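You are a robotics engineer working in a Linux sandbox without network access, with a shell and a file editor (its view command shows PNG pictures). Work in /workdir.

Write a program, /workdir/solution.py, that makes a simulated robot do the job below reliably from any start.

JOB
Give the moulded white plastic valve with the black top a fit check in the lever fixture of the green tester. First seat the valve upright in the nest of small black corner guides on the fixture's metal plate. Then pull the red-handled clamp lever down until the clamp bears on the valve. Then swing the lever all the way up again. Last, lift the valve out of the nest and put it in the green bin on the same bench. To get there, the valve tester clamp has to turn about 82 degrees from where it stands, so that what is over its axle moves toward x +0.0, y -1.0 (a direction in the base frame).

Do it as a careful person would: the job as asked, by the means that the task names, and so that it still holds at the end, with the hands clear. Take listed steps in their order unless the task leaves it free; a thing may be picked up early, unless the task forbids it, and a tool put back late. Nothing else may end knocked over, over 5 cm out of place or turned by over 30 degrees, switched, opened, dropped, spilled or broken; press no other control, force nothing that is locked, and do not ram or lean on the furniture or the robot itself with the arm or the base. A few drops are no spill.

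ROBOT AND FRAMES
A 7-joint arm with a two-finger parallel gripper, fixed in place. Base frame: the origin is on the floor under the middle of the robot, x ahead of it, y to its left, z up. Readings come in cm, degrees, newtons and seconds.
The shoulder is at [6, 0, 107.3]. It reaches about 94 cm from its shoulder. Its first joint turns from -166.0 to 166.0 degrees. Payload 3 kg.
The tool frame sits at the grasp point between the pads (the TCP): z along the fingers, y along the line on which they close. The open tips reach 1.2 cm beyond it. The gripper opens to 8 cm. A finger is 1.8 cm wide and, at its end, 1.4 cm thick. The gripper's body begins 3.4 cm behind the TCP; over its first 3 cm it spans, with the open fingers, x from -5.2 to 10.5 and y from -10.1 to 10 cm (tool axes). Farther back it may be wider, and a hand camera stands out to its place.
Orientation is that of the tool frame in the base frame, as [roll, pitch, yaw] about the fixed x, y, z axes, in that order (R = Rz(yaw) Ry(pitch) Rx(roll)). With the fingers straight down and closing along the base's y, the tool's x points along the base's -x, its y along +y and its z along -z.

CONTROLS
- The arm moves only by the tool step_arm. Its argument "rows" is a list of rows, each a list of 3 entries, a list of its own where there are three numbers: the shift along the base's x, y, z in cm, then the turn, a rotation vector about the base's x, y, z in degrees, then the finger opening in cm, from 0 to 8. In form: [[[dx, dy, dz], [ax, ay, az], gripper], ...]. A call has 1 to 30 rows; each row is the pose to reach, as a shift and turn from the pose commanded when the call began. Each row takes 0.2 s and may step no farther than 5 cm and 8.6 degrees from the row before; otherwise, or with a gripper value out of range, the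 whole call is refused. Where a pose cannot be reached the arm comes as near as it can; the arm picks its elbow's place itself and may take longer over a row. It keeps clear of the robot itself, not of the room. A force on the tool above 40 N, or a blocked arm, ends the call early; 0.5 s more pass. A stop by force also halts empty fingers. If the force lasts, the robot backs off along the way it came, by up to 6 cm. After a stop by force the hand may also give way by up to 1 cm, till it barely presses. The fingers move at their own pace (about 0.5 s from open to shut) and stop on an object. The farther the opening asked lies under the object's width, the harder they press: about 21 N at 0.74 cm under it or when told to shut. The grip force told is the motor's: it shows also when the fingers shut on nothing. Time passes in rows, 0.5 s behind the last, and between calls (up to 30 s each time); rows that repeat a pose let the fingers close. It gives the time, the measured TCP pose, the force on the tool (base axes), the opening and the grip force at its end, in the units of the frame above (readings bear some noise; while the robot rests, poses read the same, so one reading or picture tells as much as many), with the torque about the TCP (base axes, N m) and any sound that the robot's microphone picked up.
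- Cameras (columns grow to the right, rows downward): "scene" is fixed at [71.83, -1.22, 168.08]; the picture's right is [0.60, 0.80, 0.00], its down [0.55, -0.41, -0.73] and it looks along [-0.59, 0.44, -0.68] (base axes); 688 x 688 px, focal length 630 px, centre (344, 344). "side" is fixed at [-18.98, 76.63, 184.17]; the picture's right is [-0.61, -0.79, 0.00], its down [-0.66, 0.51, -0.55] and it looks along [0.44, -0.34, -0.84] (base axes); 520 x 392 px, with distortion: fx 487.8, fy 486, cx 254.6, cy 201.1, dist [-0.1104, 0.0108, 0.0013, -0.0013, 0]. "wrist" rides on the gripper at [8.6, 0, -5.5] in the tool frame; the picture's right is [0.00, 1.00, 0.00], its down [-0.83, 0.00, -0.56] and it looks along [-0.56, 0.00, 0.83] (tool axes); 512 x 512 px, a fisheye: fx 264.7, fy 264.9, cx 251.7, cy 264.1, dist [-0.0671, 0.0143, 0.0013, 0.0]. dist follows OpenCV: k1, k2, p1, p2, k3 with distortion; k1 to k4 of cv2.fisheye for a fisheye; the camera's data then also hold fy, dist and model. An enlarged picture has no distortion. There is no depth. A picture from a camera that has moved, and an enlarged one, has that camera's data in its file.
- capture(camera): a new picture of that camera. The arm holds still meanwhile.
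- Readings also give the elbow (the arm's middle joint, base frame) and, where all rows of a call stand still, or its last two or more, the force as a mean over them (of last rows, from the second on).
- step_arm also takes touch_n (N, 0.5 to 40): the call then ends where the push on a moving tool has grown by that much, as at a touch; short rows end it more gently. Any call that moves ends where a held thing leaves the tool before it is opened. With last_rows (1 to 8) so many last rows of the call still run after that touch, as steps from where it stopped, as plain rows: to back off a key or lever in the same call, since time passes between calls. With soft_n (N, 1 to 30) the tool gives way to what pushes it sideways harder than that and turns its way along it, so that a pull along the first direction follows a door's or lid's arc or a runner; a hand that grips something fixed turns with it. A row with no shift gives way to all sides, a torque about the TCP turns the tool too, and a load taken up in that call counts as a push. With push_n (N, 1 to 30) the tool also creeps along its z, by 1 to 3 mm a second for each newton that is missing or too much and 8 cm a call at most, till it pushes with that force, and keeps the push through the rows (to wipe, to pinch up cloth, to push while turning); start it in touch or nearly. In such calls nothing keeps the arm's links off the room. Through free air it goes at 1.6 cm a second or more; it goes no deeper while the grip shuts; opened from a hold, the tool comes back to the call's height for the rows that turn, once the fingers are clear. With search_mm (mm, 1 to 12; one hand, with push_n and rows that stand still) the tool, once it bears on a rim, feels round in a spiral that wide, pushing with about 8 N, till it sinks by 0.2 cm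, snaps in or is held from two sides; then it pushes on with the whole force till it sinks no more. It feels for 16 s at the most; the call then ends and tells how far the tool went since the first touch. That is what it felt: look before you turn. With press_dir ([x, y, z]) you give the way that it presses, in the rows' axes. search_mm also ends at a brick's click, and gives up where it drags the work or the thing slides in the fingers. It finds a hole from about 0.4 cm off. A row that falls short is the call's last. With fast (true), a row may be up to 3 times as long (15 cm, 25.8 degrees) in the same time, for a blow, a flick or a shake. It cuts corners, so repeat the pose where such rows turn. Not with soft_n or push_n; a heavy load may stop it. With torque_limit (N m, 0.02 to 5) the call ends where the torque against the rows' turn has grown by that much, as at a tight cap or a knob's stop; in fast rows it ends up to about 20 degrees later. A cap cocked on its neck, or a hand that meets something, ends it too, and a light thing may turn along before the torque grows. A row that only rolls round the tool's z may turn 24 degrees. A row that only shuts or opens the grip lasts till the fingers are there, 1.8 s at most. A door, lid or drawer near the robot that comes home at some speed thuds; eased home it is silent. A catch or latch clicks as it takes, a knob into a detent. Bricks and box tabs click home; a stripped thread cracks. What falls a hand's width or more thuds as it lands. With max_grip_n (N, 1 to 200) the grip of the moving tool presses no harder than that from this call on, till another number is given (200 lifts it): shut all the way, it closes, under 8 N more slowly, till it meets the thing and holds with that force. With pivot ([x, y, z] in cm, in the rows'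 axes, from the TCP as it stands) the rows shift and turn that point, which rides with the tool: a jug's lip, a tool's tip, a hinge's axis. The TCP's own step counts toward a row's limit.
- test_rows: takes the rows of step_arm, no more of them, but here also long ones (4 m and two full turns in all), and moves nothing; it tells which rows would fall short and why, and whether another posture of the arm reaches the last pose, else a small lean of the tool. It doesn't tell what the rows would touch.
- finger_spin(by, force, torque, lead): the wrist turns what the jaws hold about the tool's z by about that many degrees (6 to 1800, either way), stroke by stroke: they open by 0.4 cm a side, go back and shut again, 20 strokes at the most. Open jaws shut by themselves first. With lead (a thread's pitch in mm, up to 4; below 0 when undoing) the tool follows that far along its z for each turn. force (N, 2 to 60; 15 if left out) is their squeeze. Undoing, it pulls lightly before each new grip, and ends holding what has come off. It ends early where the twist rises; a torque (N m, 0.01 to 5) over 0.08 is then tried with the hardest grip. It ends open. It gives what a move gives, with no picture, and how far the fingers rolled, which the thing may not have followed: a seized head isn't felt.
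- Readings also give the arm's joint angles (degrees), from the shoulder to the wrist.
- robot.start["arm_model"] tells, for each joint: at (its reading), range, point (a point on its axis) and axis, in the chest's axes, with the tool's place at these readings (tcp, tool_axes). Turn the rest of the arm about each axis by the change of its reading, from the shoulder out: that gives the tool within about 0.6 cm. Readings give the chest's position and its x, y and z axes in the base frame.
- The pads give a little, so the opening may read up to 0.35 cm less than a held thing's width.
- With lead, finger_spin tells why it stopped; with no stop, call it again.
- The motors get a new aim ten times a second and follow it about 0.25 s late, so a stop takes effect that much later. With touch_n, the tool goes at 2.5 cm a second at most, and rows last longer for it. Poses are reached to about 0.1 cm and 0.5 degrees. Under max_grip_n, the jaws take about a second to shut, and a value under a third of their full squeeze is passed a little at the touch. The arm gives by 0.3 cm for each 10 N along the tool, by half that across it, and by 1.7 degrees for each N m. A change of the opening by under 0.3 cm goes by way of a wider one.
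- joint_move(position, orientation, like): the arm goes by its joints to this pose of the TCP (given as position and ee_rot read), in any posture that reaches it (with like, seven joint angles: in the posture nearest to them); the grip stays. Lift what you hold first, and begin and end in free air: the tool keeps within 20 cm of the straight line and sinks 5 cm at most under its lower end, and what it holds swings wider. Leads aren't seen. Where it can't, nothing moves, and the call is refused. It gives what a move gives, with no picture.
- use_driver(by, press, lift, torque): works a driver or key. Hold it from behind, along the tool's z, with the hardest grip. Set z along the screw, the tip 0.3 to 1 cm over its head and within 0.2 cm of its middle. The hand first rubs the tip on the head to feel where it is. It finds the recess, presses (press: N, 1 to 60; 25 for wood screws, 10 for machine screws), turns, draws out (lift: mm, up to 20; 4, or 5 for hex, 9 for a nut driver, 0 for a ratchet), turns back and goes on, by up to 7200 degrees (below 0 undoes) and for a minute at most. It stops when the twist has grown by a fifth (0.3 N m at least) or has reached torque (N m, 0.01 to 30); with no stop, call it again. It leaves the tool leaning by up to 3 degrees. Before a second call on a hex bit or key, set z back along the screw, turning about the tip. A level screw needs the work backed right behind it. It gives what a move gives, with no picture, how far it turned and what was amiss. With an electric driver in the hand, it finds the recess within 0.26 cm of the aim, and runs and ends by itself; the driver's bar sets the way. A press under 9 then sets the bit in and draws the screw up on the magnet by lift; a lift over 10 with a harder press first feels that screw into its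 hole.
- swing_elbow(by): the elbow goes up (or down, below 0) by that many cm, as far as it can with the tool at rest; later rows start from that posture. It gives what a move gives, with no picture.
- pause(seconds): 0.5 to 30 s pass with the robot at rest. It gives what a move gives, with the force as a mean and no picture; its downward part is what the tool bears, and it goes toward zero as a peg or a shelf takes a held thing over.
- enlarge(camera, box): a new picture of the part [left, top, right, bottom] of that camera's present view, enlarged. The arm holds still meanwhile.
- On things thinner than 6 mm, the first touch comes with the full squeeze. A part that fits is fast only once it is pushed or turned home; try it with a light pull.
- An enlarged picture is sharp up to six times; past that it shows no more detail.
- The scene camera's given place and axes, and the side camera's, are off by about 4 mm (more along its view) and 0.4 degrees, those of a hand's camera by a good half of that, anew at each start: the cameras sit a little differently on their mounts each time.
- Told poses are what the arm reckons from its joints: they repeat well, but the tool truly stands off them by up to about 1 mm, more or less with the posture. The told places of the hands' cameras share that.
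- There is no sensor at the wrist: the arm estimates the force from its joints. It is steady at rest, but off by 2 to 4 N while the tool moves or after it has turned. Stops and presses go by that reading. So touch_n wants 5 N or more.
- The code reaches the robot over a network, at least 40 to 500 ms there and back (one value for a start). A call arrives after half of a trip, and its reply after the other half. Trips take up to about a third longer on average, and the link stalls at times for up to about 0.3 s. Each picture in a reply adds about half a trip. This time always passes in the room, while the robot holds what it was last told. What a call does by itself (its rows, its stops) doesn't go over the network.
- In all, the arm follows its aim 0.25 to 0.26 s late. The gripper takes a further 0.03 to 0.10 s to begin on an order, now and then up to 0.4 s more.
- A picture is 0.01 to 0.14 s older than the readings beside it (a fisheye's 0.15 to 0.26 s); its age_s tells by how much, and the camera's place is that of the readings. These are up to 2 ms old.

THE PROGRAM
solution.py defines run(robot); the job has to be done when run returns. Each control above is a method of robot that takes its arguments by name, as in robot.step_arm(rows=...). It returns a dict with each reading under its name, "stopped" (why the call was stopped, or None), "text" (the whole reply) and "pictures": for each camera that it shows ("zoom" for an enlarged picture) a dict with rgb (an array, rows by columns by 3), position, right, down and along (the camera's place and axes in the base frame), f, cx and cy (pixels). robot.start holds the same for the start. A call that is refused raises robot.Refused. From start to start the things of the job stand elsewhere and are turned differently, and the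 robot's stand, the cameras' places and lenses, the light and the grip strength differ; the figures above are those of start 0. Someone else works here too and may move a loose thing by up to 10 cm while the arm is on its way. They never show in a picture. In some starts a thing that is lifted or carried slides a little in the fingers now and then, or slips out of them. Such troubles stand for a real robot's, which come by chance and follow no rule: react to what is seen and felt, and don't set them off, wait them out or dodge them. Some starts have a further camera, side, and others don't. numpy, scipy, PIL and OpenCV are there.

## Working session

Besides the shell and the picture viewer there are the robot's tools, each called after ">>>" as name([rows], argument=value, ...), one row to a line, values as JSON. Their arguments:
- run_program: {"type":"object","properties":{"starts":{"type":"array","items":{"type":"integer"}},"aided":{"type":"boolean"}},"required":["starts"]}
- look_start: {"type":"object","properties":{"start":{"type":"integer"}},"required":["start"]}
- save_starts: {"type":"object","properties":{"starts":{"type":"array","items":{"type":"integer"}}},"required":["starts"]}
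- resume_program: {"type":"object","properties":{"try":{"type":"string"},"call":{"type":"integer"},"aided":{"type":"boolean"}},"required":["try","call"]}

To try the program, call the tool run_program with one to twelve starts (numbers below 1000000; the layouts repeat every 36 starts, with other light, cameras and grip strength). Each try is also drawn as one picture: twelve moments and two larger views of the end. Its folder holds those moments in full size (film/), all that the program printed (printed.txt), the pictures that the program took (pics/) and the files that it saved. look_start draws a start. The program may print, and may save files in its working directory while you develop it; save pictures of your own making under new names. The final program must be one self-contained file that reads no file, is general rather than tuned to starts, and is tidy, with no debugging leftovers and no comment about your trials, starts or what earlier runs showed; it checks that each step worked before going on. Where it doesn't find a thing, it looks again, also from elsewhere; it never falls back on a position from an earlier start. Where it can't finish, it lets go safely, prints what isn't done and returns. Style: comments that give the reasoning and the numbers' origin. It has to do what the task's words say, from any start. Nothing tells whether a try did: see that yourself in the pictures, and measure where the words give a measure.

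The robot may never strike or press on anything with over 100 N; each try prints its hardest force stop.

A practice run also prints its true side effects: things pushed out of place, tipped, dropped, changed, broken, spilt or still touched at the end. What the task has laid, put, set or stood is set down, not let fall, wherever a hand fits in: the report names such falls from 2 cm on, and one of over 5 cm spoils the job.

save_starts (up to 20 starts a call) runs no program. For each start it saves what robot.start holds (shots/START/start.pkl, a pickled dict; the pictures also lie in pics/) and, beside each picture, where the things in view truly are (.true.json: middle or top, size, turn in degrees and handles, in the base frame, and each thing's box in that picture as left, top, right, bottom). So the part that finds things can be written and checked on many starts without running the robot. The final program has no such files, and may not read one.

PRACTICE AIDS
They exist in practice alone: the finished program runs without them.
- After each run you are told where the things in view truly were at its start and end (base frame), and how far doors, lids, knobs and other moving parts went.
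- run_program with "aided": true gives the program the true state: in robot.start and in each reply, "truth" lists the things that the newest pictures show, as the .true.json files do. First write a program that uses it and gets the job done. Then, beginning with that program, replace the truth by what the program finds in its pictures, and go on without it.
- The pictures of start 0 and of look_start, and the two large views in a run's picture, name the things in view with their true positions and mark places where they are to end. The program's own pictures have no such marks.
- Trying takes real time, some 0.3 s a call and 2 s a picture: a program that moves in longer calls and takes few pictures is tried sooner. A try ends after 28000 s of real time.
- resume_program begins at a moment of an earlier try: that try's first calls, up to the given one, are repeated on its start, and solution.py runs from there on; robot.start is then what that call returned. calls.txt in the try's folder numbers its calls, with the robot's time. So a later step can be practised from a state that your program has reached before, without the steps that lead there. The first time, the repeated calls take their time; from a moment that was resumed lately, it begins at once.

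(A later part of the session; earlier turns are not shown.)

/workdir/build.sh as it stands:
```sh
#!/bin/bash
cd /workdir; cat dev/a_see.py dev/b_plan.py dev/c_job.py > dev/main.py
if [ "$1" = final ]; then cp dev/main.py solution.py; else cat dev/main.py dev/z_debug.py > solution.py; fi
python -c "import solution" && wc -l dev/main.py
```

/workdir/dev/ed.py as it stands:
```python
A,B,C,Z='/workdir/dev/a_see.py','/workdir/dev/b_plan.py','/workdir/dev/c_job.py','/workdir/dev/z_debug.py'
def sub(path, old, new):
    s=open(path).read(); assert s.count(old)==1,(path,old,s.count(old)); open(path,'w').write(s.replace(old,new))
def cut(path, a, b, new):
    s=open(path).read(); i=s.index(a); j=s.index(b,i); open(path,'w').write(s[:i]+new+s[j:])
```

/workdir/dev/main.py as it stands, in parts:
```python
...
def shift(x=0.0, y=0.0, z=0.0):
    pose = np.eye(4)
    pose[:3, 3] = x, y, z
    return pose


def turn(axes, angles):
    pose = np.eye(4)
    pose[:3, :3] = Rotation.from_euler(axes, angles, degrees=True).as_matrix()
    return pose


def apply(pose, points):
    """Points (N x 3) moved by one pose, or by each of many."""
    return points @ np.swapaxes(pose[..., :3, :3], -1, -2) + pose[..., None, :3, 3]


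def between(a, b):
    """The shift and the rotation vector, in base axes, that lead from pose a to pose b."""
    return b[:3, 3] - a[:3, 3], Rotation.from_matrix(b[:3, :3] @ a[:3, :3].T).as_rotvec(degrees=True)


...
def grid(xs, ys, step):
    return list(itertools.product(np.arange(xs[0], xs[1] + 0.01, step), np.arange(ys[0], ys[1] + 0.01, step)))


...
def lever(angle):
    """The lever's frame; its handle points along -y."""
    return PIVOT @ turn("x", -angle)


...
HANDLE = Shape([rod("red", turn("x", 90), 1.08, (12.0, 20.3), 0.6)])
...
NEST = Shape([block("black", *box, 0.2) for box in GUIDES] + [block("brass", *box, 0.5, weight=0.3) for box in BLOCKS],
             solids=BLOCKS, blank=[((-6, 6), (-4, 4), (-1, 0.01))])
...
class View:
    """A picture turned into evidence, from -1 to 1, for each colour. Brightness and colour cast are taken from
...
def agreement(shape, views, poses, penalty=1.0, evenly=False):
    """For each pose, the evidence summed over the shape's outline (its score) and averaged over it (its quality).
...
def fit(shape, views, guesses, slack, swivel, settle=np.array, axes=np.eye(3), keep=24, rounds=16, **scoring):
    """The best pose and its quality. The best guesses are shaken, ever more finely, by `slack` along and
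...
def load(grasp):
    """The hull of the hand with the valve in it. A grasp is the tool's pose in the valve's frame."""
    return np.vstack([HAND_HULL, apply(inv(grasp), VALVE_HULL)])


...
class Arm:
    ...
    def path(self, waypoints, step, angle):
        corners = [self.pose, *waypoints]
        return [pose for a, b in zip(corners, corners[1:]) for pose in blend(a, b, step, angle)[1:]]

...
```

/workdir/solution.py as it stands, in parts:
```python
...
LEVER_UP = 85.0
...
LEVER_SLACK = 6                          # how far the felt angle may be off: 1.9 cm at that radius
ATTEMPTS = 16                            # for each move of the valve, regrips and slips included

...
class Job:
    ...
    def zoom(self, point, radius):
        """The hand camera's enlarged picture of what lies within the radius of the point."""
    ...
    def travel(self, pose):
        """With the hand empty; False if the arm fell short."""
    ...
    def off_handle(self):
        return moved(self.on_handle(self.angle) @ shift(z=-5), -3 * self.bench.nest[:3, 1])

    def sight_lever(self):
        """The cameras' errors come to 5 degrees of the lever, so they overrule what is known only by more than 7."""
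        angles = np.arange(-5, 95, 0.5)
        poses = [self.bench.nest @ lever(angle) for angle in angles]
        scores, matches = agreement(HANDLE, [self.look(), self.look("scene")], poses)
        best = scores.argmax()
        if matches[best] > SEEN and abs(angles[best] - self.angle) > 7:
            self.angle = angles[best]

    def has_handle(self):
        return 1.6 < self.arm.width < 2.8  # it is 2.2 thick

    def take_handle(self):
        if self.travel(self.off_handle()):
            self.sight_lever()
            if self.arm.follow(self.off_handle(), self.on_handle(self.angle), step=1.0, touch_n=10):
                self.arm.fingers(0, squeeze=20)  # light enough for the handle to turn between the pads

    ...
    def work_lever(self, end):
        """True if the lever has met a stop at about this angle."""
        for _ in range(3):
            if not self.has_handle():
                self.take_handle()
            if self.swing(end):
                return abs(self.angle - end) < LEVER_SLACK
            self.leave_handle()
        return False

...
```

View /workdir/runs/051_start527067/film.png

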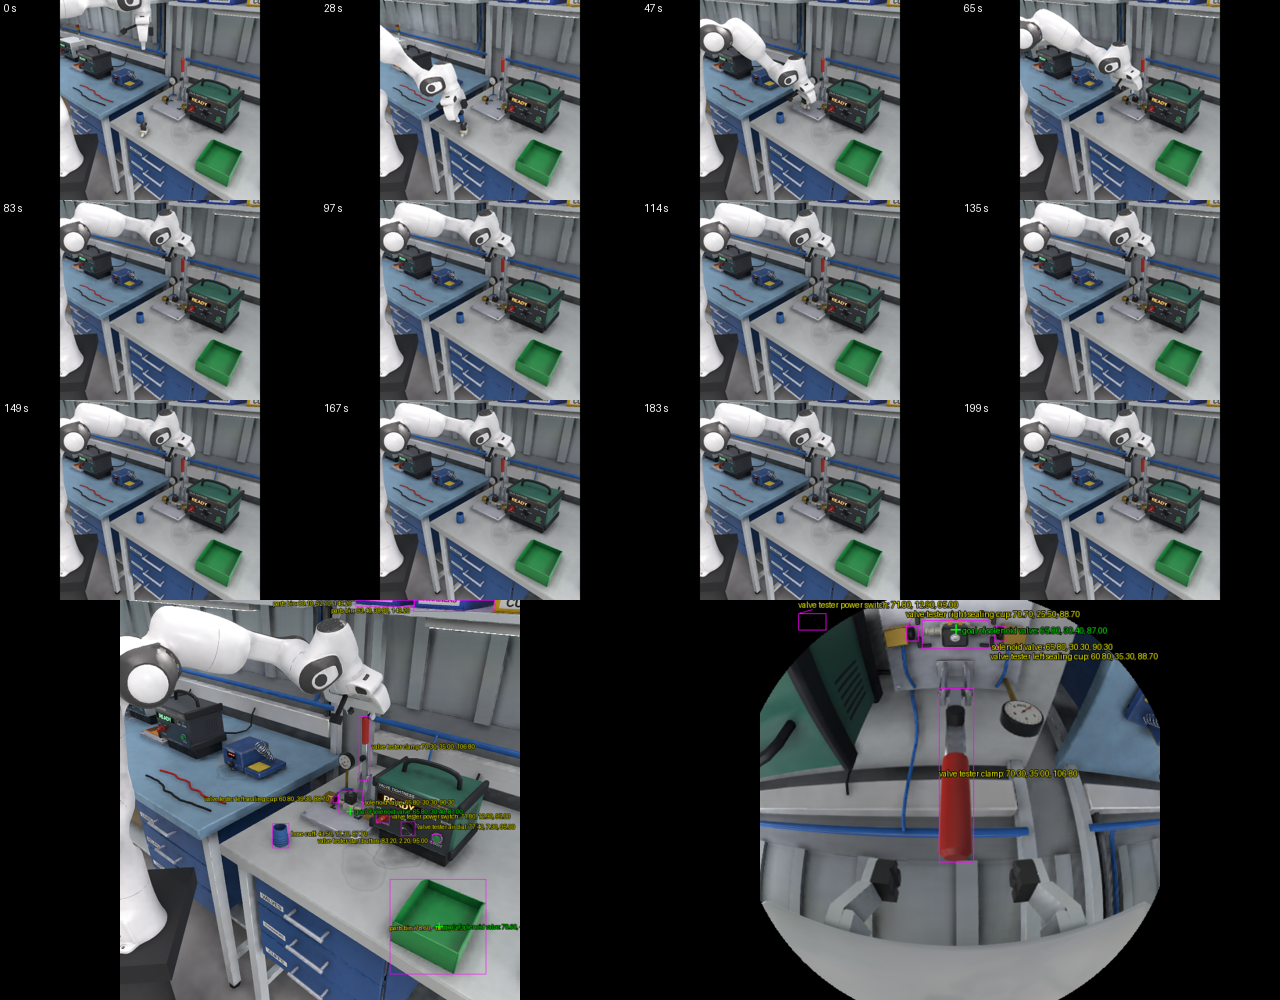

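View /tmp/s1.png

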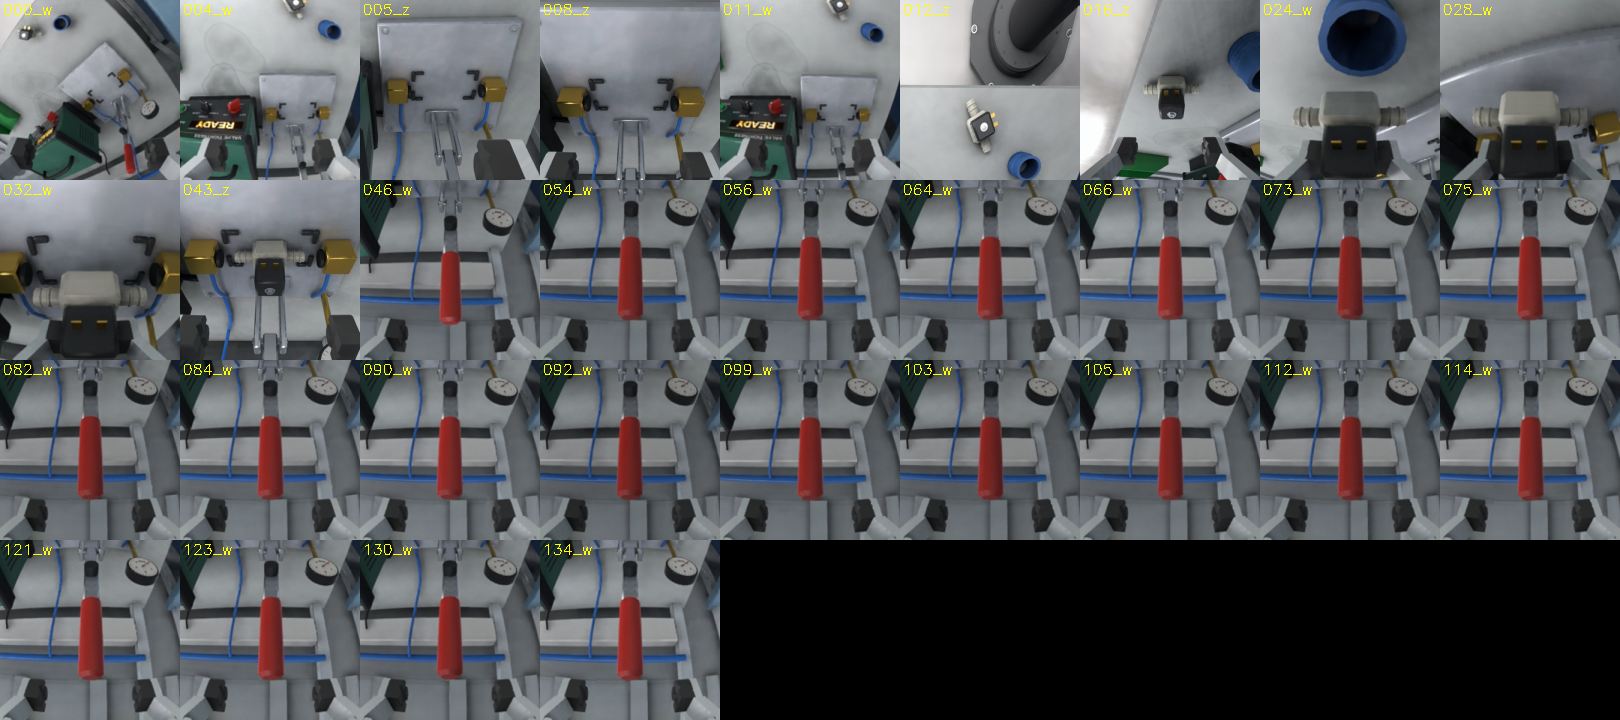

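```bash
cd /workdir && ls runs/051_start527067/pics | sed -n 1,40p | tr '\n' ' '; cat runs/051_start527067/pics/046_wrist.json; cat > dev/lev.py <<'E'
import sys,json,glob,os; sys.path.insert(0,'/workdir/dev')
from main import *
from PIL import Image
np.set_printoptions(precision=2,suppress=True,linewidth=200)
def pic(f):
    p=json.load(open(f[:-4]+'.json')); p['rgb']=np.array(Image.open(f).convert('RGB')); return p
E
python - <<'E'
import sys; sys.path.insert(0,'/workdir/dev')
from lev import *
d='/workdir/runs/051_start527067/pics/'
true=shift(65.8,30.4,87)@turn('z',-45)
p=pic(d+'008_zoom.png'); print({k:v for k,v in p.items() if k!='rgb'})
tint=View(pic(d+'004_wrist.png'),true).tint
g=[true@shift(x,y) for x,y in grid((-1,1),(-1,1),.25)]
nest,m=fit(NEST,[View(p,true,tint)],g,(.3,.3,0),(0,0,2),keep=6,rounds=12)
print(m,between(true,nest),(inv(true)@nest)[:3,3])
angles=np.arange(-5,95,.5)
for w in (46,54,56,134):
  vw=View(pic(d+'%03d_wrist.png'%w),nest,tint); vs=View(pic(d+'%03d_scene.png'%(w+1)),nest)
  for name,vs_ in (('both',[vw,vs]),('wrist',[vw]),('scene',[vs])):
    s,q=agreement(HANDLE,vs_,[nest@lever(a) for a in angles]); b=s.argmax()
    print(w,name,angles[b],q[b], (s/s.max())[[160,170,180,185,190,195,199]])
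E
```

```text
000_scene.json 000_scene.png 000_side.json 000_side.png 000_wrist.json 000_wrist.png 004_wrist.json 004_wrist.png 005_zoom.json 005_zoom.png 008_zoom.json 008_zoom.png 011_wrist.json 011_wrist.png 012_zoom.json 012_zoom.png 016_zoom.json 016_zoom.png 024_wrist.json 024_wrist.png 025_scene.json 025_scene.png 028_wrist.json 028_wrist.png 029_scene.json 029_scene.png 032_wrist.json 032_wrist.png 034_scene.json 034_scene.png 043_zoom.json 043_zoom.png 046_wrist.json 046_wrist.png 047_scene.json 047_scene.png 054_wrist.json 054_wrist.png 055_scene.json 055_scene.png {"position": [58.98, 23.17, 118.85], "right": [-0.7149, 0.6993, -0.0005], "down": [0.3048, 0.3122, 0.8998], "along": [0.6293, 0.643, -0.4364], "f": 264.7, "cx": 251.7, "cy": 264.1, "fy": 264.9, "dist": [-0.0671, 0.0143, 0.0013, 0.0], "model": "fisheye", "age_s": 0.155}{'position': [52.56, 16.99, 105.24], 'right': [-0.709, 0.7052, -0.0052], 'down': [0.467, 0.4751, 0.7458], 'along': [0.5283, 0.5263, -0.6662], 'f': 502.9, 'cx': 257.6, 'cy': 293.1, 'age_s': 0.16}
0.6922811 (array([-0.08, -0.16,  0.  ]), array([0. , 0. , 0.4])) [ 0.05 -0.17  0.  ]
46 both 93.0 0.8466065 [0.52 0.82 0.94 0.95 0.96 1.   0.98]
46 wrist 93.0 0.87733173 [0.54 0.82 0.92 0.94 0.95 1.   0.98]
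46 scene 86.5 0.35047823 [-2.32 -0.34  0.91  0.63  0.04 -0.93 -1.34]
54 both 91.5 0.8536352 [0.51 0.79 0.96 0.96 0.99 0.99 0.91]
54 wrist 92.0 0.882753 [0.53 0.79 0.95 0.95 0.99 1.   0.92]
54 scene 86.5 0.649105 [-1.26 -0.15  0.88  0.74  0.34 -0.24 -0.65]
56 both 91.5 0.8470588 [0.51 0.8  0.96 0.94 0.98 1.   0.92]
56 wrist 92.0 0.8766226 [0.53 0.8  0.94 0.93 0.98 1.   0.93]
56 scene 86.5 0.6465603 [-1.27 -0.15  0.88  0.74  0.34 -0.25 -0.65]
134 both 91.0 0.8443761 [0.51 0.79 0.94 0.96 0.99 0.99 0.93]
134 wrist 91.0 0.85986465 [0.52 0.79 0.93 0.95 0.99 0.99 0.94]
134 scene 86.5 0.64448506 [-1.28 -0.15  0.88  0.73  0.35 -0.25 -0.66]
```

```bash
cd /workdir && cat > dev/lev2.py <<'E'
import sys; sys.path.insert(0,'/workdir/dev')
from lev import *
import pickle
from multiprocessing import Pool
def one(d):
    out=[]
    try: L=pickle.load(open(d+'/log.pkl','rb'))
    except Exception: L=None
    if L:
        for a,b in zip(L,L[1:]):
            if a.get('tag')=='sight_lever' and b.get('tag')=='sight_lever' and 'wrist' in a['pics'] and 'scene' in b['pics'] and a.get('bench'):
                t=b['T'].get('valve tester clamp',{}).get('now')
                out.append((d,a['bench'][0],a['tint'],a['pics']['wrist'],b['pics']['scene'],t))
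    elif int(os.path.basename(d)[:3])>=42:
        fs=sorted(glob.glob(d+'/pics/*.png')); zs=[f for f in fs if 'zoom' in f]; ws=[f for f in fs if 'wrist' in f and '000_' not in f]
        if len(zs)<2: return []
        p=pic(zs[1]); pos=np.array(p['position']); r=np.array(p['right'])
        yaw=np.degrees(np.arctan2(-r[1],-r[0]))
        n0=shift(pos[0],pos[1],87)@turn('z',round(yaw/45)*45)@shift(0,18.7)
        tint=View(pic(ws[0]),n0).tint
        nest,m=fit(NEST,[View(p,n0,tint)],[n0@shift(x,y) for x,y in grid((-2,2),(-2,2),.25)],(.3,.3,0),(0,0,2),keep=6,rounds=12)
        if m<.3: print('no nest',d); return []
        for f in ws:
            j=json.load(open(f[:-4]+'.json')); l=apply(inv(nest),np.array([j['position']]))[0]
            if abs(l[0])<1 and 30<l[2]<33 and -13<l[1]<-6:
                s=[g for g in fs if g>f and 'scene' in g]
                if s: out.append((d,nest,tint,pic(f),pic(s[0]),85))
            if len(out)==2: break
    res=[]
    for d,nest,tint,w,s,t in out:
        vw,vs=View(w,nest,tint),View(s,nest)
        angles=np.arange(-5,100,.5); poses=[nest@lever(a) for a in angles]
        res.append(dict(d=d,t=t,c={(n,pen):agreement(HANDLE,[v],poses,penalty=pen) for n,v in (('w',vw),('s',vs)) for pen in (0,.5,1)}))
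    return res
if __name__=='__main__':
    R=sum(Pool(4).map(one,sorted(glob.glob('/workdir/runs/0*')),1),[])
    pickle.dump(R,open('/tmp/lev.pkl','wb')); print(len(R))
E
nproc; time python dev/lev2.py
```

```text
2
356
real	3m45.185s
user	6m3.814s
sys	1m11.345s
```

```bash
cd /workdir && cat > /tmp/an.py <<'E'
import pickle,numpy as np,collections
np.set_printoptions(precision=2,suppress=True,linewidth=200)
R=pickle.load(open('/tmp/lev.pkl','rb')); A=np.arange(-5,100,.5)
print(collections.Counter(None if r['t'] is None else round(r['t']) for r in R))
R=[r for r in R if r['t'] is None or abs(r['t']-85)<1]
def rep(name,f):
    e=np.array([A[f(r['c']).argmax()]-85 for r in R]); q=np.array([f(r['c']).max() for r in R])
    print(name.ljust(22),np.percentile(e,[0,1,5,50,95,99,100]),'q',np.percentile(q,[0,5,50]))
    return e
for pen in (0,.5,1):
    rep(f'both {pen}',lambda c:c['w',pen][0]+c['s',pen][0])
    rep(f'wrist {pen}',lambda c:c['w',pen][0])
    rep(f'wristq {pen}',lambda c:c['w',pen][1])
    rep(f'scene {pen}',lambda c:c['s',pen][1])
    e=rep(f'even {pen}',lambda c:(c['w',pen][1]+c['s',pen][1])/2)
    print([ (R[i]['d'][-16:],e[i]) for i in np.argsort(-abs(e))[:4]])
E
python /tmp/an.py
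```

```text
Counter({85: 350, -1: 6})
both 0                 [-6.5  -5.75 -4.    1.    2.5   3.75  4.5 ] q [0.05 0.05 0.05]
wrist 0                [-6.5  -6.   -4.    1.5   2.78  3.5   4.5 ] q [0.05 0.05 0.05]
wristq 0               [ 0.5   1.25  2.    7.5  14.5  14.5  14.5 ] q [0.83 0.91 0.98]
scene 0                [-11.    -7.01  -4.28  -0.5    4.5    9.28  13.5 ] q [0.04 0.18 0.65]
even 0                 [-6.   -4.   -3.5   1.    5.   11.25 13.5 ] q [0.47 0.53 0.77]
[('runs/038_start99', np.float64(13.5)), ('runs/038_start99', np.float64(13.5)), ('/043_start199051', np.float64(12.5)), ('runs/025_start44', np.float64(11.5))]
both 0.5               [-2.5 -2.  -1.5  1.5  4.   5.   6. ] q [0.04 0.04 0.05]
wrist 0.5              [-2.5 -2.  -1.5  1.5  4.   5.   7. ] q [0.04 0.04 0.05]
wristq 0.5             [ 0.5  1.   2.   6.5 14.5 14.5 14.5] q [0.76 0.88 0.97]
scene 0.5              [-7.5  -6.   -4.    0.    4.5   9.28 13.5 ] q [-0.44 -0.22  0.51]
even 0.5               [-4.5  -4.   -3.5   0.5   4.78 11.25 13.5 ] q [0.22 0.31 0.68]
[('/043_start199051', np.float64(13.5)), ('runs/038_start99', np.float64(13.5)), ('runs/038_start99', np.float64(13.5)), ('runs/025_start44', np.float64(11.5))]
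both 1                 [-2.5 -1.5  0.5  1.5  4.   6.5  8. ] q [0.04 0.04 0.05]
wrist 1                [-2.5 -1.5  0.5  1.5  5.   8.   9.5] q [0.04 0.04 0.05]
wristq 1               [ 0.5   1.    1.5   5.75 14.5  14.5  14.5 ] q [0.71 0.84 0.97]
scene 1                [-7.5  -6.   -4.5   0.    4.5   9.28 13.5 ] q [-0.92 -0.61  0.4 ]
even 1                 [-4.5  -4.   -3.5   0.5   4.5   9.04 13.5 ] q [-0.02  0.09  0.59]
[('runs/038_start99', np.float64(13.5)), ('runs/025_start44', np.float64(11.5)), ('runs/038_start99', np.float64(11.0)), ('runs/025_start44', np.float64(11.0))]
```

```bash
cd /workdir/dev && python - <<'E'
from ed import *
sub(C,'''    def sight_lever(self):
        """The cameras' errors come to 5 degrees of the lever, so they overrule what is known only by more than 7."""
        angles = np.arange(-5, 95, 0.5)
''','''    def sight_lever(self, doubt=LEVER_DOUBT):
        """Seek the lever within its travel; what is seen overrules what is known only by more than the doubt."""
        angles = np.linspace(-5, LEVER_UP, 181)
''')
sub(C,"abs(angles[best] - self.angle) > 7:","abs(angles[best] - self.angle) > doubt:")
sub(C,'''    def take_handle(self):
        if self.travel(self.off_handle()):
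            self.sight_lever()
''','''    def take_handle(self, doubt):
        if self.travel(self.off_handle()):
            self.sight_lever(doubt)
''')
sub(C,'''        """True if the lever has met a stop at about this angle."""
        for _ in range(3):
            if not self.has_handle():
                self.take_handle()
''','''        """True if the lever has met a stop at about this angle. Once the fingers have missed or lost the handle,
        the cameras are the better guide to it."""
        for doubt in (LEVER_DOUBT, 0, 0):
            if not self.has_handle():
                self.take_handle(doubt)
''')
sub(C,'''ATTEMPTS = 16  ''','''LEVER_DOUBT = 8                          # the same for the seen angle: the hand camera faces the handle head on
ATTEMPTS = 16  ''')
E
cd .. && ./build.sh final && awk 'length>120' solution.py; grep -n -A8 '^AT_NEST' solution.py; python - <<'E'
import sys,glob,cv2,numpy as np,os
rows=[]
for r in ('051_start646315','051_start671510','051_start106281','051_start841598','050_start825510','050_start363241','051_start713080'):
    fs=[f for f in sorted(glob.glob(f'/workdir/runs/{r}/pics/*zoom.png'))]
    fs=fs[2:11] if '713080' in r else fs[-7:]
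    ims=[]
    for f in fs:
        im=cv2.resize(cv2.imread(f),(170,170),interpolation=cv2.INTER_AREA); cv2.putText(im,r[-6:]+' '+os.path.basename(f)[:3],(2,14),0,0.5,(0,255,255),1); ims.append(im)
    while len(ims)<9: ims.append(np.zeros((170,170,3),np.uint8))
    rows.append(np.hstack(ims))
cv2.imwrite('/tmp/s1.png',np.vstack(rows))
E
```

```text
1156 dev/main.py
646:AT_NEST = shift(0, -9, 15) @ hand(LEAN)  # all four guides are in view from here
647-GRIP_RADIUS = 18.3                       # from the lever's axle: the outer part of the red handle
648-LEVER_SLACK = 6                          # how far the felt angle may be off: 1.9 cm at that radius
649-LEVER_DOUBT = 8                          # the same for the seen angle: the hand camera faces the handle head on
650-ATTEMPTS = 16                            # for each move of the valve, regrips and slips included
651-
652-
653-def both_ways(pose):
654-    """Turned by half about its own z, the valve grips and fits alike, and the bin looks nearly alike."""
```

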